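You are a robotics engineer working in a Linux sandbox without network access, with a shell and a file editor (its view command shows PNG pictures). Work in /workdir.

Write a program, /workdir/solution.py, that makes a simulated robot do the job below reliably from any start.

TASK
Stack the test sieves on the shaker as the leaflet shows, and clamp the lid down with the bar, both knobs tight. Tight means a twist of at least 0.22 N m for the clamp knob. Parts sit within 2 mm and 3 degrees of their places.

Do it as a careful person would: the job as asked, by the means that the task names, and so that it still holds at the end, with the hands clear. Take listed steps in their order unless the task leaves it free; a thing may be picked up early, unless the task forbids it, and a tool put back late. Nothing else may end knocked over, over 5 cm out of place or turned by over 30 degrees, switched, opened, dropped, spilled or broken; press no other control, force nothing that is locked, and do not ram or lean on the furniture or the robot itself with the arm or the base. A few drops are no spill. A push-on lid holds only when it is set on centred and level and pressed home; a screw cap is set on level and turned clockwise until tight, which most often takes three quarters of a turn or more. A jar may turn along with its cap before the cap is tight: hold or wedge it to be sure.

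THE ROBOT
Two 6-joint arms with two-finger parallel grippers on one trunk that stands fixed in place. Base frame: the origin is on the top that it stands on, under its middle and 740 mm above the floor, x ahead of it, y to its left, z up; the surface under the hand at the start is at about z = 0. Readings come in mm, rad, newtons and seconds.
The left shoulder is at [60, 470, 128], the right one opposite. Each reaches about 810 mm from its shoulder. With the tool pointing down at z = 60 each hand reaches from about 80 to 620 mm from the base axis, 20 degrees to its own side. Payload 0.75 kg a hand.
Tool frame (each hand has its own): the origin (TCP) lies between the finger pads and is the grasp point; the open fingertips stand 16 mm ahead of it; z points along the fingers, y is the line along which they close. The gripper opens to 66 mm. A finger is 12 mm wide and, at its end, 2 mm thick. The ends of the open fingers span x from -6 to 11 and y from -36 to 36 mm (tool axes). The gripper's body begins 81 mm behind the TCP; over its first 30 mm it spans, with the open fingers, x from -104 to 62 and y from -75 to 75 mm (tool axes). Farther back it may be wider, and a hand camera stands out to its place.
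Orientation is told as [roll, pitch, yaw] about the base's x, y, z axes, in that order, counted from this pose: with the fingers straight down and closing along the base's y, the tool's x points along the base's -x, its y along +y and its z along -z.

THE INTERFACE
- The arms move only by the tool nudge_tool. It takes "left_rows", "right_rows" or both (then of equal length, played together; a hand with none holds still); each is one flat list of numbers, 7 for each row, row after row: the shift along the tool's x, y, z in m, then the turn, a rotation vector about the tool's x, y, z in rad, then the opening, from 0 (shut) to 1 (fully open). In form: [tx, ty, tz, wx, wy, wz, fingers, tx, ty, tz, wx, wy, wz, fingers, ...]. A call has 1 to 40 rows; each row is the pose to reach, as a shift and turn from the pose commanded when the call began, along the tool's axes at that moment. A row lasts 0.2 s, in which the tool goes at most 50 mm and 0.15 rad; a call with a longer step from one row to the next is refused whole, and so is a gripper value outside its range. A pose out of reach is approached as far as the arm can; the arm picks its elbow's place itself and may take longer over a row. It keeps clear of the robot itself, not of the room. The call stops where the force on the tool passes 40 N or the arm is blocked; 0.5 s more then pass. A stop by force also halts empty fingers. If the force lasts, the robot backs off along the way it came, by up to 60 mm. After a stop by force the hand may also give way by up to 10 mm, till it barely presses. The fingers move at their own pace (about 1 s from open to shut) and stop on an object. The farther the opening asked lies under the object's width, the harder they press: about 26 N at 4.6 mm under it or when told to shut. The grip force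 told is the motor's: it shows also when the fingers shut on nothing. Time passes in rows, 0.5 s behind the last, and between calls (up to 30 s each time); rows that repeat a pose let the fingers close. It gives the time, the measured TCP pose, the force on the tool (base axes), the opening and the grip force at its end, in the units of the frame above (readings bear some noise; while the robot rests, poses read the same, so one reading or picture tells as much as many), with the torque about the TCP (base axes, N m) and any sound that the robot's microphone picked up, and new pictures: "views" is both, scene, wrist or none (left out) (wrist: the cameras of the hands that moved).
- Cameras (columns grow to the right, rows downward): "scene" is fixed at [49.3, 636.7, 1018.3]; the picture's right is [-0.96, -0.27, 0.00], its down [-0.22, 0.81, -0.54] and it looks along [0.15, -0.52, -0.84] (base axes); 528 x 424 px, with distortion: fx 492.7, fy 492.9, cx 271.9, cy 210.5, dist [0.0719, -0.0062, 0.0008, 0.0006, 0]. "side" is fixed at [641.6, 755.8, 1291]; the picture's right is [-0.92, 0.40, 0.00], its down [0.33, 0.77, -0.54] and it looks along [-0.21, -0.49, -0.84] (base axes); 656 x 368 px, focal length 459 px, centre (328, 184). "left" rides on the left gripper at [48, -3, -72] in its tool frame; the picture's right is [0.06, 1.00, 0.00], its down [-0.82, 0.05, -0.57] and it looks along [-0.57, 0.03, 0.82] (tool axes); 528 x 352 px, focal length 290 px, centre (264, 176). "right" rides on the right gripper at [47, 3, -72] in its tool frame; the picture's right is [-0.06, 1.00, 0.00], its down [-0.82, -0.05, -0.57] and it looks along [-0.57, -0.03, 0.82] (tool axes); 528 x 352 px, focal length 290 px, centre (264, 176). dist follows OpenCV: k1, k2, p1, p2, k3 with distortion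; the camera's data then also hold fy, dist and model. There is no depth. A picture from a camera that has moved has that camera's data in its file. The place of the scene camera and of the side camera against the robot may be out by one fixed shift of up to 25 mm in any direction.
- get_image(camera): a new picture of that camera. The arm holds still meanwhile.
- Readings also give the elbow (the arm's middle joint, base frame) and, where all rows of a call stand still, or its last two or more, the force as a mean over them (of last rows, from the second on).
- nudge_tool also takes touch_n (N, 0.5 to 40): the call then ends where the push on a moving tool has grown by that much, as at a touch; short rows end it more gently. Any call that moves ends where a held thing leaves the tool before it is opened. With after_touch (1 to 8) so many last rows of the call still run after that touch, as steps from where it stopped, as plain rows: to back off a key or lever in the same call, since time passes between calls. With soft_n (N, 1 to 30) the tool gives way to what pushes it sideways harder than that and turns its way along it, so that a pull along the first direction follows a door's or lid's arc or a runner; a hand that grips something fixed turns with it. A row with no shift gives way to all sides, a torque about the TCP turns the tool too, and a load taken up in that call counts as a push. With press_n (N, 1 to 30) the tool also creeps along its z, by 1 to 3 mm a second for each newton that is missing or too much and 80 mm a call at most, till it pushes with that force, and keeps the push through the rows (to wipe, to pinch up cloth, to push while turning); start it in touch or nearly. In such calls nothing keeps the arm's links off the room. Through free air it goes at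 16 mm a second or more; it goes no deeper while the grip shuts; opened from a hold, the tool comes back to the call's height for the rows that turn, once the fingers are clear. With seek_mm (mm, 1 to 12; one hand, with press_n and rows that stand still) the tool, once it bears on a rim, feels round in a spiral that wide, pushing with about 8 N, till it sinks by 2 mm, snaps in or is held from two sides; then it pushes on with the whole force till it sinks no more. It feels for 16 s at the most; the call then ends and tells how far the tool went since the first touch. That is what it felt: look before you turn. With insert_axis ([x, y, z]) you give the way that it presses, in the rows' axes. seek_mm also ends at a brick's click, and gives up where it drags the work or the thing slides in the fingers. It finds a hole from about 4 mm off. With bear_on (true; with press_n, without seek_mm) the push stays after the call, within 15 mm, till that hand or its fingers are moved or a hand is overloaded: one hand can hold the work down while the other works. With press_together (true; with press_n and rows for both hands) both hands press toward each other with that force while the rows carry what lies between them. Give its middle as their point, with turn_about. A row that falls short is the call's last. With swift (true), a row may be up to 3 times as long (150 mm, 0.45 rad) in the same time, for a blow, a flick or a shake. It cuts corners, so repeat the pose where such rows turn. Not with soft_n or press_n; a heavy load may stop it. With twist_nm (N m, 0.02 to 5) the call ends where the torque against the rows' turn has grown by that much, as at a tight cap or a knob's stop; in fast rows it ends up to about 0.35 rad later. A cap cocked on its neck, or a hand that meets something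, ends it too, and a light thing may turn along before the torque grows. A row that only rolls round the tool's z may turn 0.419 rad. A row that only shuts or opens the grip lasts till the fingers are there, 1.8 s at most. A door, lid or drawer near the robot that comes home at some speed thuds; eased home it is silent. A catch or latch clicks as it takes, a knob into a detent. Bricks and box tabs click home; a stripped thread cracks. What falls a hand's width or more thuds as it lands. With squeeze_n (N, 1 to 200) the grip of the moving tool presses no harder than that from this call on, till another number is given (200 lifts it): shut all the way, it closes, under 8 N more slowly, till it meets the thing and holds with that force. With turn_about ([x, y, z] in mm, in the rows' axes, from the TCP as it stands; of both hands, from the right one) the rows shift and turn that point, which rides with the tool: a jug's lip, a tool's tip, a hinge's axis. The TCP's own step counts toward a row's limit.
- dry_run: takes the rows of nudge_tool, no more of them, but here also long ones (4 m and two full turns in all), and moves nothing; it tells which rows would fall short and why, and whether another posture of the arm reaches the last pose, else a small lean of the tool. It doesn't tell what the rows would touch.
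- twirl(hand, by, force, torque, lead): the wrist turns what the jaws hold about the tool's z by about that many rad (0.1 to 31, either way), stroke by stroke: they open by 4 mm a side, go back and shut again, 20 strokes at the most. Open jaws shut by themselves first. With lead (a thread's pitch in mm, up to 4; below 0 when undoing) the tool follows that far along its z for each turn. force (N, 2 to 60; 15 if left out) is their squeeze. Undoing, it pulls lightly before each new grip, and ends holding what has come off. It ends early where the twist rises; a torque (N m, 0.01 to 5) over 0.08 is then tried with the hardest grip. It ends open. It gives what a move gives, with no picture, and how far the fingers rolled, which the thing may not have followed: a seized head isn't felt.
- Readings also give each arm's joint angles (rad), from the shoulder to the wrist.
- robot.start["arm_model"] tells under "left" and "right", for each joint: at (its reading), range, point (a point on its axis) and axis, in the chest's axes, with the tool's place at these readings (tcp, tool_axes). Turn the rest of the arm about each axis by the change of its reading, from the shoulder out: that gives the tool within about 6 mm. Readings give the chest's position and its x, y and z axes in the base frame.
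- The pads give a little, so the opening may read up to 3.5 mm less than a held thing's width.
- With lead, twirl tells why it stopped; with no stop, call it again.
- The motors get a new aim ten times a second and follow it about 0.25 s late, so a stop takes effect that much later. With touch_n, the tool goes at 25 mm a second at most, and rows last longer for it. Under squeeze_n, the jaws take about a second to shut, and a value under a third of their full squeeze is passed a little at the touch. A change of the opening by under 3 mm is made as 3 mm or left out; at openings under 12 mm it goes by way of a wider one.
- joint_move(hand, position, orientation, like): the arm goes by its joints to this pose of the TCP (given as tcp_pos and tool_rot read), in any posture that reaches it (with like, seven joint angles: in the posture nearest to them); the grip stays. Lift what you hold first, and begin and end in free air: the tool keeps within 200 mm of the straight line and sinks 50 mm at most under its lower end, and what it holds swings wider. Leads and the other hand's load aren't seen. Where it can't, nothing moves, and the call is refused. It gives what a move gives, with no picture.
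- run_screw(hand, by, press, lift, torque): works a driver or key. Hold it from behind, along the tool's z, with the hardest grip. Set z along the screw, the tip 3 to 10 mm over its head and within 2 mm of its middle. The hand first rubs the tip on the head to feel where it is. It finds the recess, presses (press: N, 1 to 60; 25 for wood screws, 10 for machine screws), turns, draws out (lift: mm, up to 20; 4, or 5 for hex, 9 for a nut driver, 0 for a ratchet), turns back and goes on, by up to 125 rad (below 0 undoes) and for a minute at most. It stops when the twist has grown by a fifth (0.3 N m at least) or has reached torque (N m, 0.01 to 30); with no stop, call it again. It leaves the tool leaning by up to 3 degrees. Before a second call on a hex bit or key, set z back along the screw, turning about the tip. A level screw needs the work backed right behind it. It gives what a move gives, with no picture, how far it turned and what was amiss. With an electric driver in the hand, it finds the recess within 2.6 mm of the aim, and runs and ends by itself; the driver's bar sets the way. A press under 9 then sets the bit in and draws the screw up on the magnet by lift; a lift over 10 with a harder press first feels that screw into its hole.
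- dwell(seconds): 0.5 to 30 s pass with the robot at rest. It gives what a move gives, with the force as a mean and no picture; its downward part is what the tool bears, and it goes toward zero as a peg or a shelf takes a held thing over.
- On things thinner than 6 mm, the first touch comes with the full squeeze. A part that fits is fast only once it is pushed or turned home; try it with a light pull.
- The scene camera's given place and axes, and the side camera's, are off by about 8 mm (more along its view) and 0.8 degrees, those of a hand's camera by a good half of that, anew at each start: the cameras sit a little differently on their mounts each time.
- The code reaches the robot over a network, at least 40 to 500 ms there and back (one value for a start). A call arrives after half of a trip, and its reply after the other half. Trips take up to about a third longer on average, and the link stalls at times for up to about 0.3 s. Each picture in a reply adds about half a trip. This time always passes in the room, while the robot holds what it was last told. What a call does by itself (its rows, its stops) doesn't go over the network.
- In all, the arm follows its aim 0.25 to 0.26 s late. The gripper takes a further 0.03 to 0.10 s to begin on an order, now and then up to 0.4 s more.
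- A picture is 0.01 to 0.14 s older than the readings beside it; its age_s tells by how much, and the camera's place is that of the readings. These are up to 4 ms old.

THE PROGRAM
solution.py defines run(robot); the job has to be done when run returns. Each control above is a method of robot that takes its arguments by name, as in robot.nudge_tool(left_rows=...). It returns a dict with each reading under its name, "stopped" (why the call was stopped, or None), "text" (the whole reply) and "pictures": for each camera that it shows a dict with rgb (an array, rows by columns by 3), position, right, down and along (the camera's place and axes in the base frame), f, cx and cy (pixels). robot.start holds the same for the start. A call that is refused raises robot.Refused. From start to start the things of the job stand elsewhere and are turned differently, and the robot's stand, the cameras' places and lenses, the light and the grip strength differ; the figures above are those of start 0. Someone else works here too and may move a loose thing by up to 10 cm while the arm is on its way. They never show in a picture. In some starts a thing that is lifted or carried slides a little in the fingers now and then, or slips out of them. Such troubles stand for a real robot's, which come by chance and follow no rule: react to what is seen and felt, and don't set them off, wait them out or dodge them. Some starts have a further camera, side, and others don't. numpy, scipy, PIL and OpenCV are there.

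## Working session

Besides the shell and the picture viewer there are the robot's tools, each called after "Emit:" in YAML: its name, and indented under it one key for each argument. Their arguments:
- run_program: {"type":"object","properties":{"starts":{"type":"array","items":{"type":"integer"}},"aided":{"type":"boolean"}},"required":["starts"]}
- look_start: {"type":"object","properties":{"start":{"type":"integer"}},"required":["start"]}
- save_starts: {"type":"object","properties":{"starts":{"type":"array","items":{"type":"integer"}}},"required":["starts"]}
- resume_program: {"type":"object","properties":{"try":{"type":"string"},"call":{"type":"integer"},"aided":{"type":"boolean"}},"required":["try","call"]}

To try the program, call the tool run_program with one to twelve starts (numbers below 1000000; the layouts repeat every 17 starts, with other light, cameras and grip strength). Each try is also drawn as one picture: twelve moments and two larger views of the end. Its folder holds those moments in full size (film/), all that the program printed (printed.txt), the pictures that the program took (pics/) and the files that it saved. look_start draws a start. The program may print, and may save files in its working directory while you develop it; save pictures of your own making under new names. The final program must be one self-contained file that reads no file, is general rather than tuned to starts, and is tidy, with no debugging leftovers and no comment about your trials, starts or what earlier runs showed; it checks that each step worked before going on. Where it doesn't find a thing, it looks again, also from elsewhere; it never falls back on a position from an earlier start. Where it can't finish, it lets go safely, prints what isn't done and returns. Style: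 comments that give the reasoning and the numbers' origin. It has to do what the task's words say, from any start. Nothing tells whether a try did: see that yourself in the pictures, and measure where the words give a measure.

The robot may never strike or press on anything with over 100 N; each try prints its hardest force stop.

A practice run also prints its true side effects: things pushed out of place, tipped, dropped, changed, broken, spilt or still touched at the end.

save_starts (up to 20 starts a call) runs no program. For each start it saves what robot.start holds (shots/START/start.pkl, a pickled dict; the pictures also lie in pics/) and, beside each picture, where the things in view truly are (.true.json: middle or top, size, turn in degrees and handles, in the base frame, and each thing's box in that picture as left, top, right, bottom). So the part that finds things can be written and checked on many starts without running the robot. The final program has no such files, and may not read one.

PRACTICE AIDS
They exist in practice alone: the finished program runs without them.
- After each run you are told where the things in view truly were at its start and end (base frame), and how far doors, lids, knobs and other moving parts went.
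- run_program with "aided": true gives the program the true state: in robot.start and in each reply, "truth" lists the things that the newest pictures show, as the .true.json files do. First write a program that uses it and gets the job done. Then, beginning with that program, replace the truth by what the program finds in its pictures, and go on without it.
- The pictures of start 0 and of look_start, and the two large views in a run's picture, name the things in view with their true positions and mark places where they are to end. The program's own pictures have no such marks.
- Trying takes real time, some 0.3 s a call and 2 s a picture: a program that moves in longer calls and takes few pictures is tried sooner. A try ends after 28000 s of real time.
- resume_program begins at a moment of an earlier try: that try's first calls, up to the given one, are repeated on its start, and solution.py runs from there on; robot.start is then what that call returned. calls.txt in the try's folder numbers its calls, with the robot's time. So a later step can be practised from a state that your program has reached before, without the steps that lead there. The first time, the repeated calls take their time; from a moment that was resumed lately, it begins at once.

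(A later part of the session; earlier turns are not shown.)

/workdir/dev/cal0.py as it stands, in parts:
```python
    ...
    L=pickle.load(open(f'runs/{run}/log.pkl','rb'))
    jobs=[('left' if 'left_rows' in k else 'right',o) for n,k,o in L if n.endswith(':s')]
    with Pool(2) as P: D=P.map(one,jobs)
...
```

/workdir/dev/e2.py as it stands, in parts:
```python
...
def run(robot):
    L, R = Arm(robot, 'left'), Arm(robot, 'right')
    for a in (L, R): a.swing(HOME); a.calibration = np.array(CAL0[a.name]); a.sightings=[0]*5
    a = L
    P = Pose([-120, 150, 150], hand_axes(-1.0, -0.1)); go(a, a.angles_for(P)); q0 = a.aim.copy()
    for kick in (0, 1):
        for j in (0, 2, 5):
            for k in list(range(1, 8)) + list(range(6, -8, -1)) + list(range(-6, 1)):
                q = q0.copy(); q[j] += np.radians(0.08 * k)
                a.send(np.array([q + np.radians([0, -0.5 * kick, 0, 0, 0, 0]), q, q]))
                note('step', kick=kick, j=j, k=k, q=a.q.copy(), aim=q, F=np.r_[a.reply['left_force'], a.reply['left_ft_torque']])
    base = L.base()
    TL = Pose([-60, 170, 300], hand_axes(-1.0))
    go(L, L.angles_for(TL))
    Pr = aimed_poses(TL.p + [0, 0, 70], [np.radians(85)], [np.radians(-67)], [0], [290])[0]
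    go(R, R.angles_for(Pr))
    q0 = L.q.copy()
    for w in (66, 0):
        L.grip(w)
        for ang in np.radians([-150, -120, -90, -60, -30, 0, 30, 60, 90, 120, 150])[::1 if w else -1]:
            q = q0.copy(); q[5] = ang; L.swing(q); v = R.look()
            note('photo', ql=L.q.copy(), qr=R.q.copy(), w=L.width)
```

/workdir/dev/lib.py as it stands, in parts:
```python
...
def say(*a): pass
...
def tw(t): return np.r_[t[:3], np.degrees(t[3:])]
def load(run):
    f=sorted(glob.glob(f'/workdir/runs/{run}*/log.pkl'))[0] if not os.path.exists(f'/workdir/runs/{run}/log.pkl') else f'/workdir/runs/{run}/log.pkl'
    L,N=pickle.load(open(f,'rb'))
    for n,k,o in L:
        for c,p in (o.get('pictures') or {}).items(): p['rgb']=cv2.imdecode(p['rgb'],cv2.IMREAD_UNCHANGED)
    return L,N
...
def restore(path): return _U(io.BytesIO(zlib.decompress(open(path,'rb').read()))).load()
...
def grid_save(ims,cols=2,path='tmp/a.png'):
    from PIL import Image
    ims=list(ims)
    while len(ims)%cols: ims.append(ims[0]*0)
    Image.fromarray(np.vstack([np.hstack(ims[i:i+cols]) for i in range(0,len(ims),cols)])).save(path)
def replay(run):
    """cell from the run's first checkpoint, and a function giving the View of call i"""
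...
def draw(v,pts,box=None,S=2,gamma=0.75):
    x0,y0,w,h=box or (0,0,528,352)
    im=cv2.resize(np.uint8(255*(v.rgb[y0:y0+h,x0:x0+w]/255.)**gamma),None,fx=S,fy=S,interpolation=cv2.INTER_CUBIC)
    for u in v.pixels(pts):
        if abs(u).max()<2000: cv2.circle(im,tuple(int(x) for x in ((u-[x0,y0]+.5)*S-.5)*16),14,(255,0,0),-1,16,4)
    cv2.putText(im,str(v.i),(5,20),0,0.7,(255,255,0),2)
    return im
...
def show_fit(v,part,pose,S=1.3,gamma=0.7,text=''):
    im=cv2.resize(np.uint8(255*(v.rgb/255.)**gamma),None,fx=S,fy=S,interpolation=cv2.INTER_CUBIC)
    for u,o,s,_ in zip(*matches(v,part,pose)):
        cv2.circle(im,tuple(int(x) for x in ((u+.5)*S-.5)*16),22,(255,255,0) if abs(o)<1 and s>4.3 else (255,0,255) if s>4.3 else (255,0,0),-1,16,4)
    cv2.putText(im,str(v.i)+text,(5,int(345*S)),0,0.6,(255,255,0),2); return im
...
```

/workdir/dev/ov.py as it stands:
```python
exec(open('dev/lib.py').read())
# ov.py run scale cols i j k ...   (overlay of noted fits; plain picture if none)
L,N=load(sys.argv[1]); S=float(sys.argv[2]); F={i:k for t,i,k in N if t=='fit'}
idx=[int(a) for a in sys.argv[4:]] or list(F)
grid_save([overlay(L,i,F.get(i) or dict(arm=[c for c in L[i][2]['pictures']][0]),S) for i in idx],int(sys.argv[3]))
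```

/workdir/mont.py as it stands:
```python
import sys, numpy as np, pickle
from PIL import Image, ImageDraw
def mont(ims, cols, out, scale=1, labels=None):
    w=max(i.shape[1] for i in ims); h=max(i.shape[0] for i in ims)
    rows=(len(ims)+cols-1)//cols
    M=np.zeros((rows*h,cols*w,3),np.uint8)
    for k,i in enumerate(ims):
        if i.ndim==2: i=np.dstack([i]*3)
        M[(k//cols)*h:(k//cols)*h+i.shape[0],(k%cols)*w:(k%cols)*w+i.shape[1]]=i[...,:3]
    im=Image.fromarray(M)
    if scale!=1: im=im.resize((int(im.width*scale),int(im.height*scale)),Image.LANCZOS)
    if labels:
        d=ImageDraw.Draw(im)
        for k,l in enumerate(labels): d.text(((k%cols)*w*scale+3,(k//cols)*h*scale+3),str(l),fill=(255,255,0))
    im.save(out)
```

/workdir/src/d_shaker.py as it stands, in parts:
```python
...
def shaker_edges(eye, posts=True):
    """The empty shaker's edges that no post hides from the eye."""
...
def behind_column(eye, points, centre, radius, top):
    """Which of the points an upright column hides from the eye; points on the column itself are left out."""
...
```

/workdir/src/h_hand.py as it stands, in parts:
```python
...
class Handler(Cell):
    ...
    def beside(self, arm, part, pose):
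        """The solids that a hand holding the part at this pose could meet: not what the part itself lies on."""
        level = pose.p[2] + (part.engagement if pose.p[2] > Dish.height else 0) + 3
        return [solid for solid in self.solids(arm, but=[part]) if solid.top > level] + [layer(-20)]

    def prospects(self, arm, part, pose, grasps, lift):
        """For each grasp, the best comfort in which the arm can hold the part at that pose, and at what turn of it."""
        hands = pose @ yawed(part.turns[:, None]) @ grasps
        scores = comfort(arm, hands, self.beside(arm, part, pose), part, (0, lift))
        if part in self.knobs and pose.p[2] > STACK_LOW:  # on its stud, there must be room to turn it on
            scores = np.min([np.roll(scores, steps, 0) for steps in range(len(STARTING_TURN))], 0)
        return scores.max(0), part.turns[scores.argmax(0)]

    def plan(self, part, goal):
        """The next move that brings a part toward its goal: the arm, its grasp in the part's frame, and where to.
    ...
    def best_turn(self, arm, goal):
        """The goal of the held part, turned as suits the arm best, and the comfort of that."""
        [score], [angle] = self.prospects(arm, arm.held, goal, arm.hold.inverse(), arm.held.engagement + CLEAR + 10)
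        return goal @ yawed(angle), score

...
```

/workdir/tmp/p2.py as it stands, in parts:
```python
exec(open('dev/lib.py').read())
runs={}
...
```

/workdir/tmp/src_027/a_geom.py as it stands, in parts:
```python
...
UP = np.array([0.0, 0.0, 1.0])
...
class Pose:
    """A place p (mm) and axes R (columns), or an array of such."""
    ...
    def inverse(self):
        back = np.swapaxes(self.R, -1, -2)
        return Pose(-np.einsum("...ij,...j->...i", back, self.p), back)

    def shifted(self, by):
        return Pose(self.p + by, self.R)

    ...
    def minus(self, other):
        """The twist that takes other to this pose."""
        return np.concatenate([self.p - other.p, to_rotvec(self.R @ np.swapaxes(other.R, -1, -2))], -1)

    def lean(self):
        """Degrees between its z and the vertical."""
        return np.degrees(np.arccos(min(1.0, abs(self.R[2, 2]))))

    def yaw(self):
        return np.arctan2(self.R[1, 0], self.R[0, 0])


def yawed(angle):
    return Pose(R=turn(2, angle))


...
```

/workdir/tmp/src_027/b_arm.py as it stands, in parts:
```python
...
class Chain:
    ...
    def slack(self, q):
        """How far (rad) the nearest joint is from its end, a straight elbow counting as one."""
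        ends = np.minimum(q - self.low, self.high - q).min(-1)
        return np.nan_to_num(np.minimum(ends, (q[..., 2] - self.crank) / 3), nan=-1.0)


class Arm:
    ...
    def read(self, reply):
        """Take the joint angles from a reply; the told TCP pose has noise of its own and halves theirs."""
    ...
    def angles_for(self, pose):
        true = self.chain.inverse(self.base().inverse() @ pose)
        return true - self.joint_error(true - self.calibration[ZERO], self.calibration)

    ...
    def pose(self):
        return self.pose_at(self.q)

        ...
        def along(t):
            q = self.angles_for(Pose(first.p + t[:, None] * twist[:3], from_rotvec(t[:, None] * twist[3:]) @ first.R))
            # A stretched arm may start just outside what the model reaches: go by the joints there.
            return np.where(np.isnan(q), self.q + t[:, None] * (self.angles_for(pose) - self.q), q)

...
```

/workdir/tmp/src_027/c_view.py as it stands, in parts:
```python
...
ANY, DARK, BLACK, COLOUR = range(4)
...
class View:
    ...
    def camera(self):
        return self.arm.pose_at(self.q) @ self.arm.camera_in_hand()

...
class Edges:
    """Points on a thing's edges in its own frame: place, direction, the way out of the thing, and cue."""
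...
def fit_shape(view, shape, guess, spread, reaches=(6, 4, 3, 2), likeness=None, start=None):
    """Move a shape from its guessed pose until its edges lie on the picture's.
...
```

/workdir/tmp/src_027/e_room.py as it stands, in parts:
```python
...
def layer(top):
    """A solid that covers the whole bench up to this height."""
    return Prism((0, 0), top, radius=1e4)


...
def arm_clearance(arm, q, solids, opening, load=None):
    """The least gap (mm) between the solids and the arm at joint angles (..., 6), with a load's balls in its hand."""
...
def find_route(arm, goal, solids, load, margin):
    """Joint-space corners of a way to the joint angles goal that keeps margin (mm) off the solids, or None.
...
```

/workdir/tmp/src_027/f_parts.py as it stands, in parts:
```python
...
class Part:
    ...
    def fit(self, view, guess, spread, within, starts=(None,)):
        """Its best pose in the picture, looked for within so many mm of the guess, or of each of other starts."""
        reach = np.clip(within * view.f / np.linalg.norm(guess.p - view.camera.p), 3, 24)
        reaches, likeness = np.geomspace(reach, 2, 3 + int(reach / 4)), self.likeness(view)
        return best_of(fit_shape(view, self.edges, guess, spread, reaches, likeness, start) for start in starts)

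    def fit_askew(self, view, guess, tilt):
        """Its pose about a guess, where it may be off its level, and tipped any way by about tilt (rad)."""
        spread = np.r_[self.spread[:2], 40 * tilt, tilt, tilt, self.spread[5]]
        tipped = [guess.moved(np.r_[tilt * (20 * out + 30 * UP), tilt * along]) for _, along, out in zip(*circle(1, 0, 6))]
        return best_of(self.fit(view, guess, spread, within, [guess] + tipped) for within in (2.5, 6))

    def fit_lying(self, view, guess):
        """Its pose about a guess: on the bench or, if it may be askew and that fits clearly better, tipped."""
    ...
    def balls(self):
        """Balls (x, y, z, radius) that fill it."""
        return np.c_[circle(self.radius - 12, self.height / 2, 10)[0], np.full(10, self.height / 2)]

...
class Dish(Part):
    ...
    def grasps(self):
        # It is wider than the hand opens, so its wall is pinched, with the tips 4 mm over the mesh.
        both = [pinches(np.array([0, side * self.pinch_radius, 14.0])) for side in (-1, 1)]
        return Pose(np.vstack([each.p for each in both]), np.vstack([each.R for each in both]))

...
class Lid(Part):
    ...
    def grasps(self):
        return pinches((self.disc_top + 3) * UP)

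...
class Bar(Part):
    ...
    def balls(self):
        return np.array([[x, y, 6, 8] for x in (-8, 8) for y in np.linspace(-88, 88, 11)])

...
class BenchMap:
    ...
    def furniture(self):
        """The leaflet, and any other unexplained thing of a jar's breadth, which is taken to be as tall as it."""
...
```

```bash
cd /workdir; ls -d runs/028*; free -m; df -h . | tail -1; du -sh runs; ls runs/028_start43; cat runs/028_start43/printed.txt; tail -5 runs/028_start43/calls.txt | cut -c1-200; tail -5 runs/028_start43/say.txt | cut -c1-200; echo; grep -v "share.*iv" runs/028_start37/say.txt | sed -n '/checkpoint survey/,$p' | cut -c1-170 | head -40
```

```text
runs/028_start34
runs/028_start35
runs/028_start36
runs/028_start37
runs/028_start38
runs/028_start39
runs/028_start40
runs/028_start41
runs/028_start42
runs/028_start43
runs/028_start44
runs/028_start45
               total        used        free      shared  buff/cache   available
Mem:            3987         379        3538          13         306        3607
Swap:              0           0           0
/dev/vda        252G  5.5G   76G   7% /
3.5G	runs
calls.txt
film
film.png
pics
printed.txt
say.txt
solution.py
68 207.8 s nudge_tool
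69 207.9 s get_image
70 210.9 s nudge_tool
71 211.1 s get_image
72 216.6 s nudge_tool
[65] right 102 [ 1.14 -0.23  2.09 -0.08  0.52 -0.18] [-1.94 -2.59  3.33 -0.22 -0.07 -0.18]
[67] right 102 [ 0.52  0.83  0.53  0.82  1.73 -1.79] [ 0.6  -1.75  1.15 -0.21 -0.    0.4 ]
[69] right 102 [ 0.6   0.13  1.65  0.83  1.18 -1.06] [-0.98  1.44 -0.21  1.01  0.08  0.28]
[71] right 102 [ 0.76  0.4   0.93  0.43  1.59 -0.98] [-0.2   1.16 -1.08  0.88  0.37 -0.  ]
[71] right cal [ 0.    0.79 -0.23 -2.31 -0.63 -1.48] [ 1.59 -2.01 -0.46] [0.34 0.09 0.01] [-336.09 -119.35   -0.74] [-0.35 -0.37  0.66 -0.44  0.16  0.5 ]

[85] checkpoint survey 85
[85] PLAN pan 24.14 24.14 left tilt 20 to [ 0.  0. 42.]
[86]    route 18 [[-44, -32, 294], [-55, -188, 146], [2, -198, 94]]
[89]   pick pan [-0.15  0.18  1.38  0.11  0.18 -0.  ] [  35.45 -177.52    0.5 ]
[91]    at [-0.53 -0.23 -2.17 -0.05  0.08  0.12]
[92]   pick pan [ 0.25 -0.18  0.25  0.1  -0.18 -0.  ] [  35.69 -177.69    0.76]
[93]    at [ 0.8  -0.35  2.84 -0.04 -0.23 -0.26]
[94]    width 3.1 19.8
[96]   hold  [38. 39.] w 3.1 [-0.28 -0.52 -0.68  0.45 -0.12  0.07] share 0.89
[96]   bring 10.15 [ 1.08  0.23  1.85 -0.22  0.76 -2.39]
[96]    route 18 [[1, -195, 63], [-88, -147, 100], [-112, -111, 149], [-94, -47, 113], [-25, -30, 93]]
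[101]   hold  [36. 40.] w 3.1 [ 0.05  0.13  0.16 -0.12  0.77 -0.09] share 0.83
[106]     over [-0.05  0.13 10.96  0.06  0.14 -0.07]
[107]     down [ 1.4  -2.06  5.73 -0.48 -0.51 -0.09]
[109]   hold  [38. 41.] w 3.1 [ 0.01 -0.01 -0.28  0.09  0.39  0.15] share 0.87
[115]     over [ 0.58 -0.53 12.88 -0.14 -0.16  0.  ]
[116]     down [ 2.53 -3.11  5.61 -1.11 -0.71 -0.43]
[118]   hold  [37. 40.] w 3.1 [ 0.03 -0.08 -0.18 -0.02  0.74 -0.01] share 0.98
[121]     over [ 0.41 -0.12 12.73 -0.14 -0.15 -0.07]
[122]     down [ 1.21 -1.29  4.31 -0.66 -0.51  0.01]
[125]   inspect pan [ 3.82 -0.09  0.75 -1.61 -3.46  0.  ] share 0.8 scores 93.17 58.62
[125] PLAN pan 24.14 24.14 left tilt 20 to [ 0.  0. 42.]
[128]   pick pan None None
[128] SETBACK the pan is not where it was
[129]    route 18 [[-16, -33, 137], [-54, -16, 245], [77, 163, 331]]
[210] checkpoint failure 210
[210] Traceback (most recent call last):
  File "solution.py", line 1983, in run
    to_do[0][1]()
    ~~~~~~~~~~~^^
  File "solution.py", line 1815, in mount
    self.search(part)
    ~~~~~~~~~~~^^^^^^
  File "solution.py", line 1529, in search
    raise Failure("the %s is nowhere to be seen" % part.name)
<run_path>.Failure: the pan is nowhere to be seen

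[211] cpu 156.56 time 674.0
```

```bash
cd /workdir; for s in 34 35 36 39 40 42 45; do echo "$s: $(ls runs/028_start$s | tr '\n' ' ')"; done; dmesg 2>/dev/null | grep -i -E "oom|killed" | tail -5; cat /sys/fs/cgroup/memory.events 2>/dev/null; grep -E "pan " runs/028_start37/say.txt | sed -n '/^\[128\]/,$p' | head -24 | cut -c1-150;  python dev/ov.py 028_start37 1 2 101 118 125 128
```

```text
34: ckpt_77.z pics printed.txt say.txt solution.py 
35: ckpt_81.z pics printed.txt say.txt solution.py 
36: ckpt_83.z pics printed.txt say.txt solution.py 
39: ckpt_80.z pics printed.txt say.txt solution.py 
40: pics printed.txt say.txt solution.py 
42: ckpt_83.z pics printed.txt say.txt solution.py 
45: ckpt_82.z pics printed.txt say.txt solution.py 
[128]       pan [ 1.62 -5.79 50.78] lean 10.0 share 0.58 iv 0.67 ag 1.0 br 0.0 
[128]       pan [35.62 74.73  1.28] lean 21.63 share 0.4 iv 0.73 ag 1.0 br 0.39 new
[128]   pick pan None None
[128] SETBACK the pan is not where it was
[132]       pan [-45.73  73.25   0.05] lean 0.01 share 0.4 iv 1.0 ag 0.68 br 0.56 new
[132]       pan [ 36.38 -86.5   -0.14] lean 0.03 share 0.45 iv 1.0 ag 0.76 br 0.48 new
[132]       pan [-36.57 -86.79   1.5 ] lean 3.2 share 0.52 iv 1.0 ag 0.77 br 0.47 new
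[132]       pan [270.15 173.49  -0.21] lean 6.17 share 0.58 iv 0.62 ag 0.91 br 0.33 new
[132]       pan [ 39.01 -58.01  38.48] lean 5.16 share 0.43 iv 1.0 ag 0.75 br 0.46 new
[132]       pan [-38.16  82.27  -0.41] lean 0.03 share 0.52 iv 1.0 ag 0.7 br 0.52 new
[132]       pan [-38.47 -87.29   0.41] lean 0.03 share 0.41 iv 1.0 ag 0.77 br 0.47 new
[132]       pan [269.03 169.17  -0.16] lean 0.04 share 0.48 iv 0.65 ag 0.92 br 0.32 new
[134]       pan [264.07 189.12  -0.03] lean 0.01 share 0.5 iv 0.56 ag 0.96 br 0.64 new
[134]       pan [263.96 134.1    1.83] lean 8.93 share 0.6 iv 0.49 ag 1.0 br 0.39 new
[134]       pan [259.39  98.19   0.  ] lean 0.0 share 0.64 iv 0.52 ag 0.72 br 0.53 new
[134]       pan [ 39.02 -71.61   0.12] lean 0.0 share 0.43 iv 1.0 ag 0.94 br 0.44 new
[134]       pan [247.54 160.65  42.78] lean 4.83 share 0.64 iv 0.47 ag 1.0 br 0.51 new
[134]       pan [258.01 144.31   0.25] lean 0.02 share 0.47 iv 0.57 ag 0.76 br 0.48 new
[134]       pan [239.04 198.27  -0.45] lean 0.03 share 0.43 iv 0.82 ag 0.39 br 0.64 new
[134]       pan [241.52  82.1   41.91] lean 6.67 share 0.72 iv 0.45 ag 1.0 br 0.45 new
[137]       pan [-35.72  79.73  -0.13] lean 0.01 share 0.44 iv 1.0 ag 0.84 br 0.46 new
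[137]       pan [261.57 121.93   0.05] lean 0.03 share 0.48 iv 0.56 ag 1.0 br 0.36 new
[137]       pan [-47.59 -69.47   1.99] lean 20.54 share 0.4 iv 1.0 ag 1.0 br 0.4 new
[137]       pan [45.41 74.23 -1.57] lean 9.67 share 0.42 iv 1.0 ag 0.79 br 0.42 new
```

View /workdir/tmp/a.png

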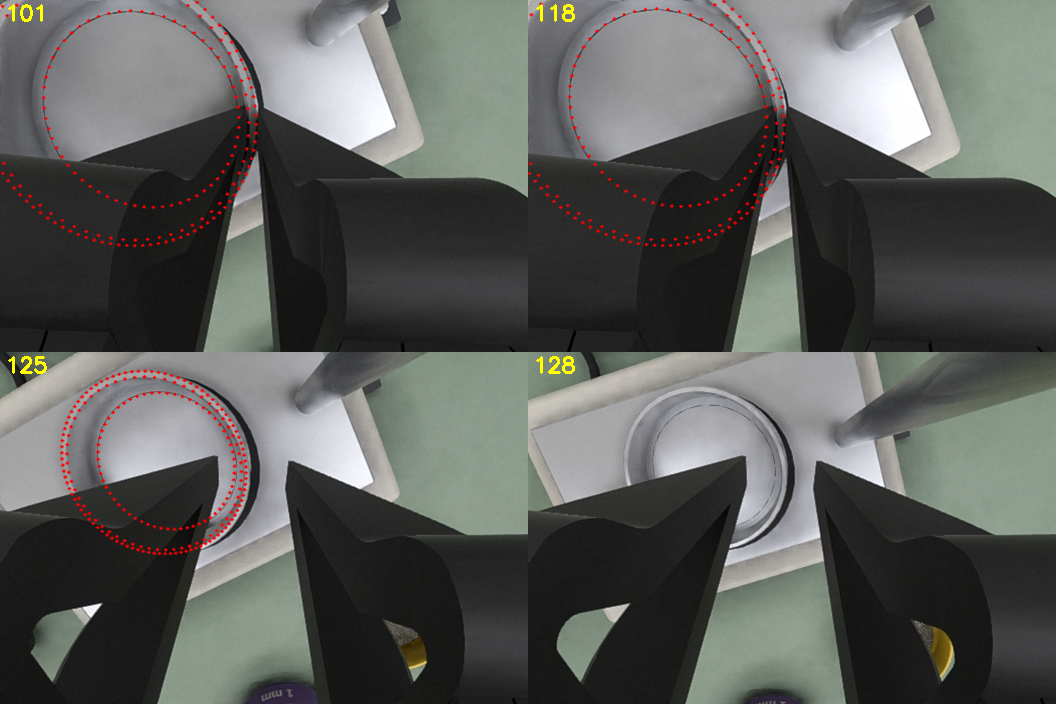

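```bash
cd /workdir; grep -E "^\[[0-9]+\] (left|right)" runs/028_start37/say.txt | cut -c1-190; cat > tmp/r1.py <<'E'
exec(open('dev/lib.py').read())
c,L,N,view=replay('028_start37')
ims=[]
for i in (101,109,118,125,128):
    v=view(i)
    def sh(eye):
        e=shaker_edges(eye); keep=~behind_column(eye,e.points,(0,0),46,85)&(np.hypot(*e.points[:,:2].T)>50)
        return Edges(*((e.points[k],e.along[k],e.out[k],cue) for cue in (ANY,DARK) for k in [keep&(e.cues==cue)]))
    f=fit_shape(v,sh,Pose(),[5,5,5,.01,.01,.01],(8,6,4,3,2)); print(i,tw(f.pose.minus(Pose())),f.share,f.matched,v.q)
    ims.append(draw(v,shaker_edges(v.camera.p).points,None,1.3))
grid_save(ims[2:],2)
for i in range(101,126):
    n,k,o=L[i]
    if n=='nudge_tool':
        a=c.arms[0]; a.read(o); print(i,len(k['left_rows'])//7,np.array(k['left_rows'][-7:-4])*1000,a.pose.p,np.degrees(a.q),np.array(o['left_force']))
E
python tmp/r1.py
```

```text
[6] left 91 [ 0.53  0.46  0.62  0.42  1.93 -2.95] [10.37 -3.62 -5.29 -0.01 -0.12  1.08]
[9] left 90 [0.4  0.42 0.82 0.77 1.91 2.17] [-1.35 -2.38  0.93 -0.01 -0.05 -0.36]
[12] left 89 [ 1.26  0.49  0.56 -0.33  1.94  2.99] [ 0.29 -1.41  3.84  0.01  0.03  0.19]
[14] left 88 [ 0.43 -0.23  1.65  0.59  1.28  2.68] [ 0.03 -0.5   0.74  0.03  0.01  0.13]
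[18] left 88 [ 0.8  -0.46  1.84  0.05  1.05 -2.67] [ 0.1   0.56  1.25  0.22  0.17 -0.05]
[18] left cal [ 0.   -0.04  0.67 -1.73  0.2  -2.13] [-3.39  4.61  0.47] [ 0.1  -0.37 -0.02] [-327.47 -119.59   -0.9 ] [ 0.28 -0.29 -0.59 -0.07  0.06  0.19]
[37] right 6 [0.82 0.62 0.47 0.4  1.52 2.98] [-45.38   8.29   0.23  -0.81   3.27   1.66]
[41] right 6 [ 1.17  0.57  0.46 -0.1   1.52 -2.95] [ 1.58 -0.99  0.73  0.11  0.1   0.19]
[45] right 6 [1.16 0.28 1.   0.04 1.2  2.66] [ 0.64 -0.55  1.39  0.11  0.04  0.28]
[48] right 6 [ 1.2   0.26  1.05 -0.28  1.21 -2.21] [-0.02 -0.26  1.7  -0.5   0.05  0.  ]
[52] right 6 [0.92 0.49 0.68 0.48 1.53 1.99] [-0.03 -0.58  1.52 -0.13  0.41  0.37]
[52] right cal [-0.    0.3  -0.21  2.14 -1.88 -5.26] [ 4.93  0.4  -2.85] [-0.3   0.01 -0.04] [-328.59 -121.32    0.11] [-0.12 -0.1  -0.8  -0.18  0.28  0.16]
[69] right 90 [ 1.15 -0.19  2.05 -0.15  0.55 -0.14] [-1.35 -4.92  2.17 -0.4   0.08 -0.46]
[71] right 90 [ 0.57  0.49  1.12  0.73  1.54 -1.09] [ 1.04 -4.9   2.19 -0.11  0.12  0.27]
[73] right 91 [ 0.75  0.03  1.73  0.58  1.   -1.  ] [ 0.31 -0.15  0.02  0.46 -0.11 -0.06]
[75] right 91 [1.19 0.14 1.5  0.   0.98 0.65] [-1.66 -1.9   2.93 -0.34  0.25 -0.24]
[75] right cal [-0.    0.17 -0.16  2.11 -1.81 -5.21] [ 4.26  0.12 -2.02] [-0.37  0.01 -0.04] [-328.38 -121.15    0.16] [-0.11 -0.06 -0.68 -0.24  0.33  0.3 ]
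[79] left 427 [ 1.15 -0.34  2.41 -0.65  0.42  1.34] [-1.81  1.49  1.34  0.23  0.49 -0.02]
[81] left 428 [-0.06 -0.11  1.97  0.76  1.56 -1.57] [ 0.64 -2.47  0.18 -1.38 -0.1   0.01]
[83] left 428 [ 0.1  -0.88  2.52  0.72  1.08 -1.5 ] [-1.13  3.29  2.92  0.06 -0.05  0.28]
[85] left 428 [ 1.26  0.49  0.77 -0.59  2.09 -1.31] [-0.31 -0.43  0.49 -0.07 -0.06 -0.04]
[85] left cal [ 0.   -0.09  0.77 -1.81  0.27 -2.13] [-3.38  4.46  0.46] [ 0.08 -0.35 -0.02] [-327.51 -120.4    -1.3 ] [ 0.28 -0.22 -0.59 -0.38 -0.06  0.  ]
101 [ 0.3  -0.35  0.37 -0.04  0.01  0.05] 1.0 17 [ 1.08  0.19  1.81 -0.2   0.82 -2.4 ]
109 [ 0.16 -0.05  0.11 -0.05  0.09  0.03] 1.0 17 [ 1.08  0.21  1.8  -0.2   0.83 -2.42]
118 [ 0.08 -0.44  0.05 -0.07 -0.01  0.05] 1.0 17 [ 1.07  0.21  1.81 -0.19  0.81 -2.43]
125 [-0.24 -0.53 -0.04  0.03 -0.06  0.14] 0.8275862068965517 24 [ 1.07  0.18  1.74 -0.17  0.91 -2.45]
128 [ 0.06  0.05  0.1  -0.06 -0.    0.18] 0.9615384615384616 50 [ 1.11  0.17  1.72 -0.3   0.96 -2.18]
102 7 [-3.08 -0.94  8.68] [-25.11 -30.45  88.99] [  61.58   11.94  103.91  -11.38   46.93 -138.39] [-4.2  9.2 -2.2]
103 6 [-0.53 -0.07  1.15] [-25.07 -31.01  84.27] [  61.59   12.6   103.87  -11.38   46.7  -138.3 ] [ 0.9 -0.8 -2. ]
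104 6 [-0.02 -0.16 -0.7 ] [-24.45 -30.13  84.59] [  61.61   12.44  104.11  -11.88   46.51 -137.8 ] [ 1.  -1.4 -2.7]
105 6 [-0.12  0.27 -0.58] [-25.69 -29.64  84.32] [  61.58   12.42  104.1   -11.36   46.8  -138.39] [ 1.5 -3.1 -1.3]
106 6 [ 0.41  0.2  -0.51] [-25.43 -30.17  84.83] [  61.58   12.38  104.08  -11.38   46.66 -138.39] [ 0.7 -1.7 -4. ]
107 10 [-4.14 -0.75 12.47] [-23.98 -32.37  79.6 ] [  61.7    12.93  104.62  -12.27   44.91 -137.46] [0.1 0.  0.2]
108 9 [  8.22   2.24 -17.51] [-23.7  -32.64  91.48] [  61.67   12.1   103.21  -11.68   47.33 -138.4 ] [ 0.5 -1.9 -3.3]
110 6 [-4.   -1.49  4.76] [-25.37 -30.92  88.53] [  61.55   12.1   103.71  -11.08   47.11 -138.58] [-0.3  0.3 -0.6]
111 6 [-0.43 -0.28  1.07] [-24.39 -31.04  88.03] [  61.49   12.2   103.72  -11.24   46.92 -138.56] [ 1.8 -3.2  0.4]
112 6 [-0.72 -0.12  0.76] [-25.92 -30.22  85.56] [  61.61   12.42  103.8   -11.17   47.18 -138.2 ] [ 0.6 -0.3 -1.9]
113 6 [ 0.27 -0.07  0.04] [-26.33 -30.49  85.65] [  61.61   12.4   103.79  -10.97   47.17 -138.28] [-1.9  1.6 -3.4]
114 6 [ 0.34 -0.24  0.11] [-25.68 -29.89  85.79] [  61.48   12.41  103.71  -10.88   47.33 -138.46] [-3.4  3.9 -4.4]
115 6 [0.2  0.08 0.13] [-24.69 -30.91  86.52] [  61.49   12.39  103.7   -11.15   46.98 -138.48] [ 2.  -4.5  0.6]
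116 10 [-4.68 -0.97 13.06] [-22.75 -33.49  79.25] [  61.37   13.    104.62  -11.56   44.29 -138.29] [ 2.7 -7.9  5.1]
117 9 [  9.6    2.67 -16.95] [-22.8  -33.67  89.49] [  61.37   12.18  103.59  -11.12   46.18 -139.1 ] [ 2.1 -3.2 -0.4]
119 6 [-3.83 -2.46  3.86] [-22.75 -29.06  85.42] [  60.87   12.74  103.19  -10.1    47.79 -139.91] [-2.9  5.7 -5.8]
120 6 [-0.09  0.68 -0.03] [-23.59 -29.75  85.84] [  61.07   12.74  103.11  -10.26   47.92 -139.66] [-0.3  2.9 -3.7]
121 6 [0.04 0.27 0.16] [-23.3  -30.6   86.27] [  61.09   12.76  103.04  -10.3    47.77 -139.56] [-3.3  8.1 -3.9]
122 10 [-4.34 -0.85 13.14] [-22.49 -31.77  77.85] [  61.12   13.43  104.    -10.88   45.58 -138.71] [-3.4  4.4  4.8]
123 3 [0. 0. 0.] [-22.62 -32.47  77.67] [  61.11   13.45  104.03  -10.71   45.34 -138.67] [ 1.4 -2.8  3.7]
124 13 [ 16.21   4.19 -44.94] [-22.16 -34.72 120.87] [  61.19   10.31   99.57   -9.5    52.42 -140.51] [ 1.5 -2.7  0.6]
```

View /workdir/tmp/a.png

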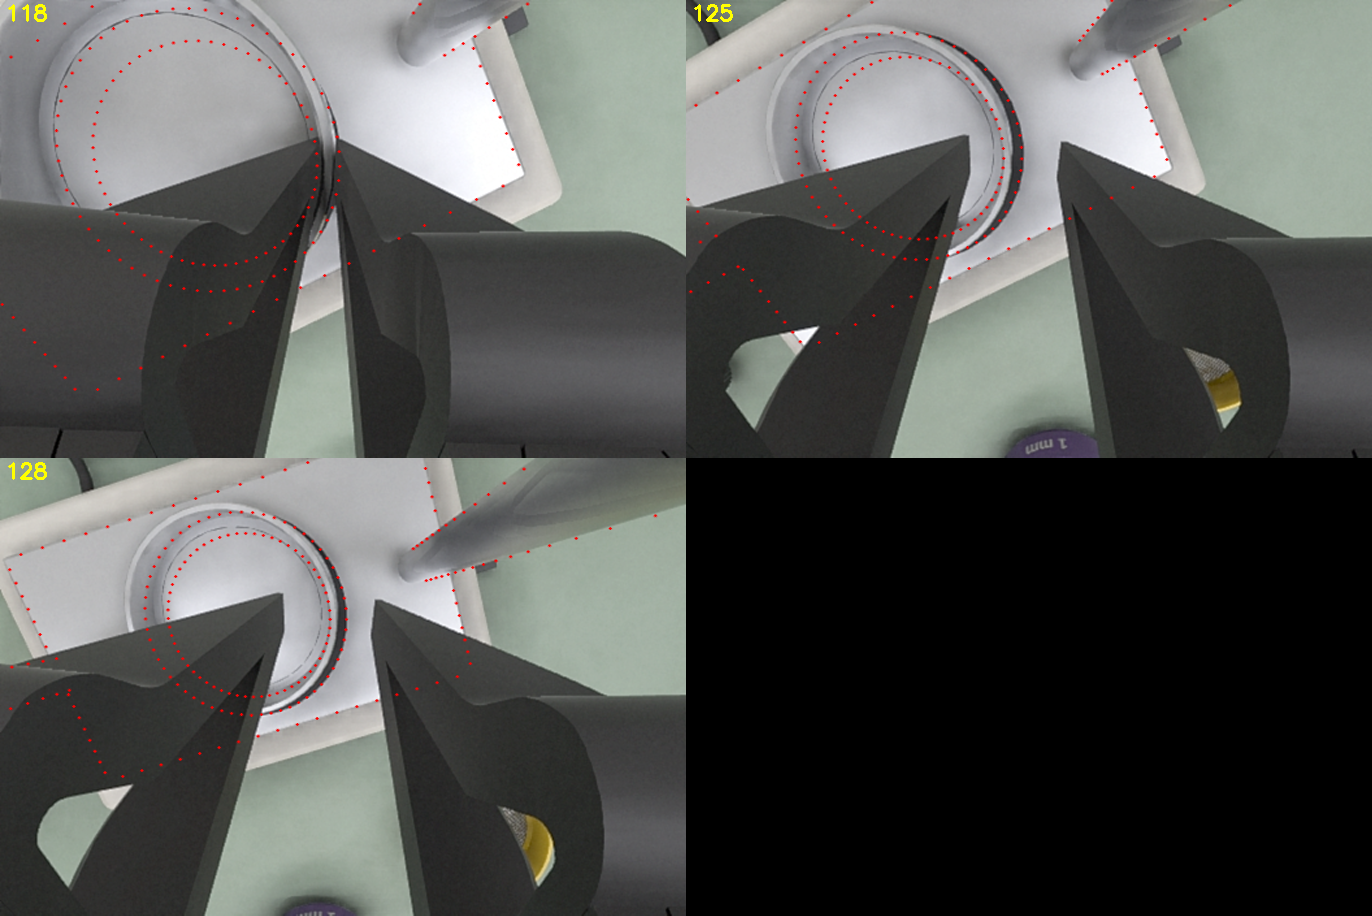

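```bash
cd /workdir; cat > tmp/r2.py <<'E'
import re,glob,numpy as np
np.set_printoptions(precision=2,suppress=True,linewidth=200)
rows=[]
for f in sorted(glob.glob('runs/02[5-9]_*/say.txt')+glob.glob('runs/03*/say.txt')):
    part=None; over=None
    for l in open(f):
        m=re.match(r'\[(\d+)\] PLAN (\w+).* to \[(.*)\]',l)
        if m: part=m[2]; z=float(m[3].split()[-1]); n=0
        m=re.match(r'\[(\d+)\]\s+(over|down) \[(.*?)\]',l)
        if m and part not in('bar','knob') and z>10:
            v=np.array(m[3].split(),float)
            if m[2]=='over': over=v
            elif over is not None: rows.append((f[5:-8],int(m[1]),part,n,over,v)); n+=1
D=np.array([r[5] for r in rows]); O=np.array([r[4] for r in rows])
print(len(D)); 
for name,x in (('xy',np.hypot(*D[:,:2].T)),('z',D[:,2]),('over xy',np.hypot(*O[:,:2].T)),('over z',O[:,2]-12)): print(name,np.percentile(x,[5,25,50,75,90,95,99,100]))
for r in rows:
    if r[5][2]>3 or r[3]: print(*r[:4],r[4][:3],r[5])
E
python tmp/r2.py; cat > tmp/r3.py <<'E'
exec(open('dev/lib.py').read())
c,L,N,view=replay('028_start37')
k=[k for t,i,k in N if t=='fit' and i==125][0]; g=Pose(*k['pose']); part=c.dishes[0]; part.askew=True
v=view(128); f=part.fit_lying(v,g); ims=[show_fit(v,part,f.pose,1.3)]; print(tw(f.pose.minus(Pose([0,0,42]))),f.share,f.score)
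for tilt in (0.03,0.08):
    f=part.fit_askew(v,g,tilt); print(tw(f.pose.minus(Pose([0,0,42]))),f.share,f.score)
ims.append(show_fit(v,part,f.pose,1.3))
f=part.fit(v,Pose([2,-.5,46.3]),[2,2,1,.03,.03,1e-4],3); print(tw(f.pose.minus(Pose([0,0,42]))),f.share,f.score); ims.append(show_fit(v,part,f.pose,1.3))
v=view(125); f=part.fit(v,Pose([2,-.5,46.3]),[2,2,1,.03,.03,1e-4],3); print(tw(f.pose.minus(Pose([0,0,42]))),f.share,f.score); ims.append(show_fit(v,part,f.pose,1.3))
grid_save([im[:330,:520] for im in ims])
E
python tmp/r3.py
```

```text
[ 1.62 -5.79  8.78 -9.17  4.11 20.28] 0.5755395683453237 59.03328596919386
[ 3.89  0.66 -0.14 -1.75 -2.31 20.  ] 0.8484848484848485 51.24363140498704
[ 3.75 -0.83  3.02 -2.12 -5.54 19.94] 0.8656716417910447 51.669677453679725
[ 2.12 -0.45  3.78  0.16 -0.94 -0.  ] 0.8787878787878788 44.449220579289005
[ 2.64 -1.24  4.05 -2.28 -4.19  0.  ] 0.875 98.22540203252413Traceback (most recent call last):
  File "/workdir/tmp/r2.py", line 10, in <module>
    if m and part not in('bar','knob') and z>10:
                                           ^
NameError: name 'z' is not defined
```

View /workdir/tmp/a.png

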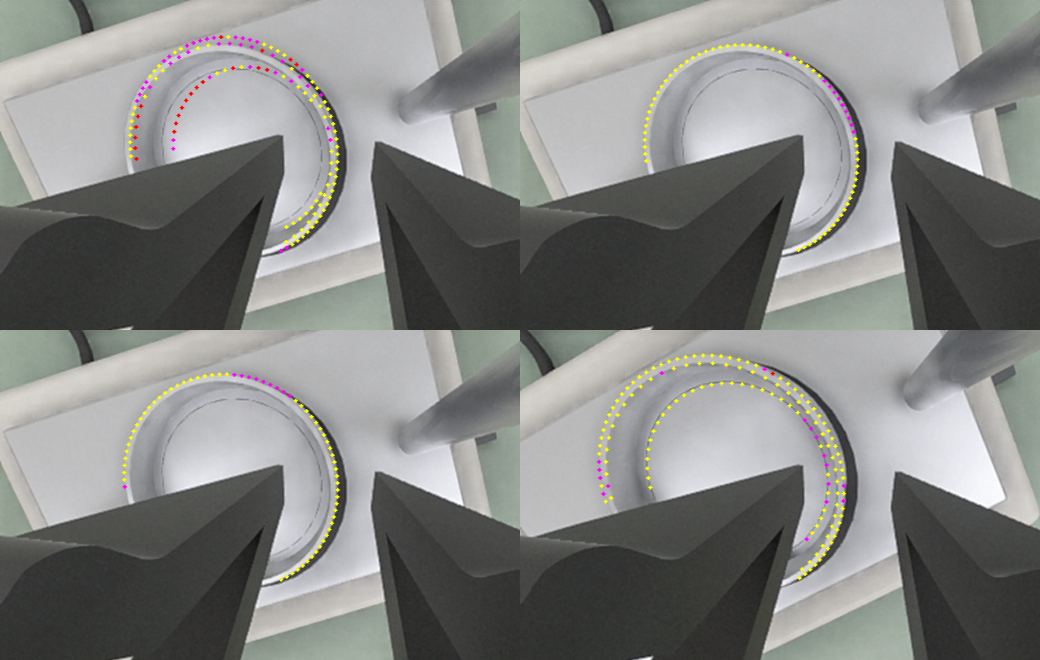

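```bash
cd /workdir; sed -i "s/part=None; over=None/part=None; over=None; z=0/" tmp/r2.py; python tmp/r2.py; grep -v "share.*iv" runs/028_start38/say.txt | tail -22 | cut -c1-150 | grep -v '^ '; grep -E "tent|found bar" runs/028_start38/say.txt runs/02[37]_start{4,21}/say.txt 2>/dev/null
```

```text
102
xy [0.13 0.37 0.6  1.01 1.51 2.16 3.62 4.01]
z [-0.99 -0.32  0.34  1.42  4.39  6.21  7.33  8.07]
over xy [0.14 0.3  0.37 0.46 0.68 0.8  1.25 1.31]
over z [-1.29 -0.65 -0.07  0.7   1.16  1.45  3.34  4.16]
027_start21 173 blue 0 [ 0.32  0.34 12.07] [ 0.85 -2.01  5.78 -0.6  -0.42 -0.03]
027_start21 177 blue 1 [ 0.42  0.27 11.84] [ 0.61 -1.05 -0.59 -0.39 -0.2   0.11]
027_start22 211 red 0 [-0.33  0.01 13.22] [-0.05  1.17  6.61  0.82 -0.16  0.04]
027_start22 219 red 1 [ 0.45 -0.02 12.65] [ 0.57 -0.11 -0.27  0.05 -0.14  0.14]
027_start25 131 purple 0 [ 0.34 -0.78 15.35] [-0.17 -0.07  4.39 -0.32 -0.01 -0.07]
027_start26 98 pan 0 [-0.21 -0.05 10.71] [-0.18  0.57  3.76  0.18 -0.02 -0.19]
027_start26 339 lid 0 [-0.36 -0.22 12.67] [-0.05 -0.47  4.37 -0.62 -0.44  0.04]
027_start32 156 yellow 0 [-0.07  0.24 12.49] [ 0.81  2.33  4.87  0.76 -0.56  0.33]
027_start32 183 blue 0 [ 0.24 -0.28 11.4 ] [ 0.57  0.17  8.07 -0.67 -0.69 -0.08]
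027_start32 189 blue 1 [-0.23  0.29 12.53] [ 0.5  -1.12  6.89 -0.75 -0.65 -0.01]
027_start32 193 blue 2 [-0.09  0.1  11.77] [ 0.04  0.28  4.39 -0.57 -0.1   0.03]
027_start32 219 red 0 [-0.01 -0.39 12.01] [ 0.79 -0.45  3.07  0.28 -0.26  0.14]
028_start37 107 pan 0 [-0.05  0.13 10.96] [ 1.4  -2.06  5.73 -0.48 -0.51 -0.09]
028_start37 116 pan 1 [ 0.58 -0.53 12.88] [ 2.53 -3.11  5.61 -1.11 -0.71 -0.43]
028_start37 122 pan 2 [ 0.41 -0.12 12.73] [ 1.21 -1.29  4.31 -0.66 -0.51  0.01]
028_start38 182 blue 0 [-0.15 -0.71 14.66] [-0.12 -1.23  3.01 -0.52 -0.31 -0.05]
028_start41 147 yellow 0 [-0.14  0.34 11.49] [-0.6   0.92  7.33  0.67 -0.73  0.95]
028_start41 153 yellow 1 [ 0.03  0.24 11.2 ] [ 0.37  1.66  6.84  0.99 -0.17 -0.07]
028_start41 162 yellow 2 [ 0.7  0.2 14.4] [-0.72  0.34  1.27  0.55 -0.4   0.8 ]
028_start41 188 blue 0 [-0.26 -0.23 12.1 ] [ 1.4  -3.35  6.23 -0.9  -0.86 -0.4 ]
028_start41 193 blue 1 [ 0.07  0.29 11.8 ] [ 0.75 -0.06  0.21 -0.09 -0.08 -0.04]
[292]    route 18 [[33, -374, 73], [153, -140, 82], [66, -75, 261], [24, -47, 284], [-2, -23, 276], [-2, -1, 231]]
[298]   hold SLID [35. 51.] w 22.8 [ 0.24 -0.    6.8  -0.01 -0.47  0.01] share 0.83
[300]     over [ 0.05  0.27 11.26 -0.1  -0.04 -0.08]
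[301]     down [-0.03 -0.11 -0.68  0.04 -0.07 -0.23]
[304]   inspect lid [-0.25 -0.37 -1.53 -0.11  0.74  0.  ] share 0.97 scores 96.18 81.95
[304] checkpoint set the lid on 304
[304] checkpoint failure 304
[304] Traceback (most recent call last):
<run_path>.Failure: neither arm can bring the bar to its place

[305] cpu 137.81 time 830.5
runs/028_start38/say.txt:[61]    found bar [ 239.33 -308.93   -4.74] 5.5
runs/028_start38/say.txt:[61] tent 1.11 [230.  10.  -0.] 0.0
runs/023_start4/say.txt:[64]    found bar [ 242.3  -314.81   -1.67] 0.31
runs/023_start4/say.txt:[64] tent 1.12 [230.  10.  -0.] 0.0
runs/027_start21/say.txt:[63]    found bar [ 237.3  -311.21   -4.2 ] 0.89
runs/027_start21/say.txt:[63] tent 1.15 [230.  10.  -0.] 0.0
runs/027_start21/say.txt:[290]    found bar [ 238.95 -316.44   -1.28] 1.24
```

```bash
cd /workdir; cat > tmp/r4.py <<'E'
exec(open('dev/lib.py').read())
c=restore('runs/028_start38/ckpt_304.z'); c.__class__=Job
b=c.bar; a=c.arms[1]; print(b.pose.p,np.degrees(b.pose.yaw()),b.pose.lean(),b.gape, np.linalg.norm((b.pose.p-a.shoulder)[:2]))
for pose in (b.pose,Pose([235,-317,3],b.pose.R)):
  b.pose=pose
  for off in (0,-30,30):
    g=b.grasps().shifted([0,off,0])
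    for lift in (65,40,25):
        print(off,lift,c.prospects(a,b,b.pose,g,lift)[0], c.prospects(a,b,Pose([0,0,208]),g,42)[0] if lift==25 else '')
hands=b.pose@yawed(b.turns[:,None])@b.grasps(); q=a.angles_for(hands); print(a.chain.slack(q)); print(q[:,0]); print(arm_clearance(a,q,c.beside(a,b,b.pose),b.opening))
E
python tmp/r4.py
```

```text
[ 251.62 -301.24  -16.69] 77.92277103180109 10.331978940066623 9.0 529.1432538872851
0 65 [ -8.57  -6.67  -4.85 -11.86 -13.05  -9.01  -3.69] 
0 40 [ -8.57  -6.67  -4.85 -11.86 -13.05  -9.01  -3.69] 
0 25 [ -8.57  -6.67  -4.85 -11.86 -13.05  -9.01  -3.69] [10.14 10.22 10.23 10.29 10.3  10.3  10.3 ]
-30 65 [ -3.68 -11.29  -6.95   0.97  -7.22   0.86 -11.23] 
-30 40 [ -3.68 -11.29  -6.95   0.97  -7.22   0.86 -11.23] 
-30 25 [ -3.68 -11.29  -6.95   0.97  -7.22   0.86 -11.23] [10.2  10.27 10.16 10.33 10.25 10.3  10.3 ]
30 65 [ -2.02  -5.5   -4.56  -8.29   1.16 -10.33   1.13] 
30 40 [ -2.02  -5.5   -4.56  -8.29   1.16 -10.33   1.13] 
30 25 [ -2.02  -5.5   -4.56  -8.29   1.16 -10.33   1.13] [10.21 10.15 10.28 10.24 10.34 10.31 10.3 ]
0 65 [ 7.34  9.25 10.11  4.05  5.18 10.13 10.15] 
0 40 [ 7.34  9.25 10.11  4.05  5.18 10.13 10.15] 
0 25 [ 7.34  9.25 10.11  4.05  5.18 10.13 10.15] [10.14 10.22 10.23 10.29 10.3  10.3  10.3 ]
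-30 65 [10.12 10.11  8.97 10.21  8.7  10.15  4.68] 
-30 40 [10.12 10.11  8.97 10.21  8.7  10.15  4.68] 
-30 25 [10.12 10.11  8.97 10.21  8.7  10.15  4.68] [10.2  10.27 10.16 10.33 10.25 10.3  10.3 ]
30 65 [10.14 10.1  10.18  7.62 10.21  5.59 10.15] 
30 40 [10.14 10.1  10.18  7.62 10.21  5.59 10.15] 
30 25 [10.14 10.1  10.18  7.62 10.21  5.59 10.15] [10.21 10.15 10.28 10.24 10.34 10.31 10.3 ]
[[ 0.32  0.23  0.39  0.09  0.45 -1.    0.51]
 [ 0.31  0.38  0.21  0.44  0.03  0.5  -1.  ]]
[[ 0.24  0.74  1.15 -0.23  1.38 -2.67]
 [ 0.23  0.76  1.11 -0.23  1.39  0.47]]
[[  8.63  12.16   9.09  16.19   8.13 227.14  21.69]
 [ 10.27   6.83  13.96   7.01  18.1   16.43 227.14]]
```

```bash
cd /workdir; cat > tmp/m1.py <<'E'
import resource,tracemalloc
def rss(t): print(t,resource.getrusage(resource.RUSAGE_SELF).ru_maxrss//1024,'MB peak; traced',[x>>20 for x in tracemalloc.get_traced_memory()]); tracemalloc.reset_peak()
exec(open('dev/lib.py').read()); tracemalloc.start(); rss('imports')
c=restore('runs/028_start37/ckpt_85.z'); c.__class__=Job; rss('restore')
t=time.time(); arm,grasp,target=c.plan(c.dishes[0],Pose([0,0,42])); rss('plan %.1f'%(time.time()-t))
q=arm.angles_for((c.dishes[0].pose@grasp).shifted(65*UP))
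solids=[s for s in c.solids(arm) if s.top>30]+[layer(27)]
t=time.time(); find_route(arm,q,solids,None,18); rss('route %.1f'%(time.time()-t))
arm.q=q; part=c.dishes[0]; load_=part.balls(); load_[:,:3]=grasp.inverse()(load_[:,:3]); arm.held=part; arm.hold=grasp.inverse(); part.pose=None
place,_=c.best_turn(arm,Pose([0,0,42])); t=time.time()
find_route(arm,arm.angles_for(place.shifted(19*UP)@grasp),solids,load_,18); rss('route load %.1f'%(time.time()-t))
t=time.time(); c.plan(c.bar,Pose([0,0,208])); rss('plan bar %.1f'%(time.time()-t))
t=time.time(); c.map.furniture(); rss('furniture %.1f'%(time.time()-t))
L,N=load('028_start37'); rss('log')
E
OMP_NUM_THREADS=1 python tmp/m1.py; grep -h "cpu" runs/028*/say.txt
```

```text
imports 99 MB peak; traced [0, 0]
restore 116 MB peak; traced [8, 22]
plan 0.1 116 MB peak; traced [8, 15]
route 0.3 199 MB peak; traced [8, 88]
route load 0.3 199 MB peak; traced [8, 82]
plan bar 3.9 199 MB peak; traced [8, 62]
furniture 0.7 199 MB peak; traced [8, 17]
log 199 MB peak; traced [51, 51]
[211] cpu 156.56 time 674.0
[305] cpu 137.81 time 830.5
[726] cpu 146.42 time 1987.5
[828] cpu 153.26 time 2317.4
```

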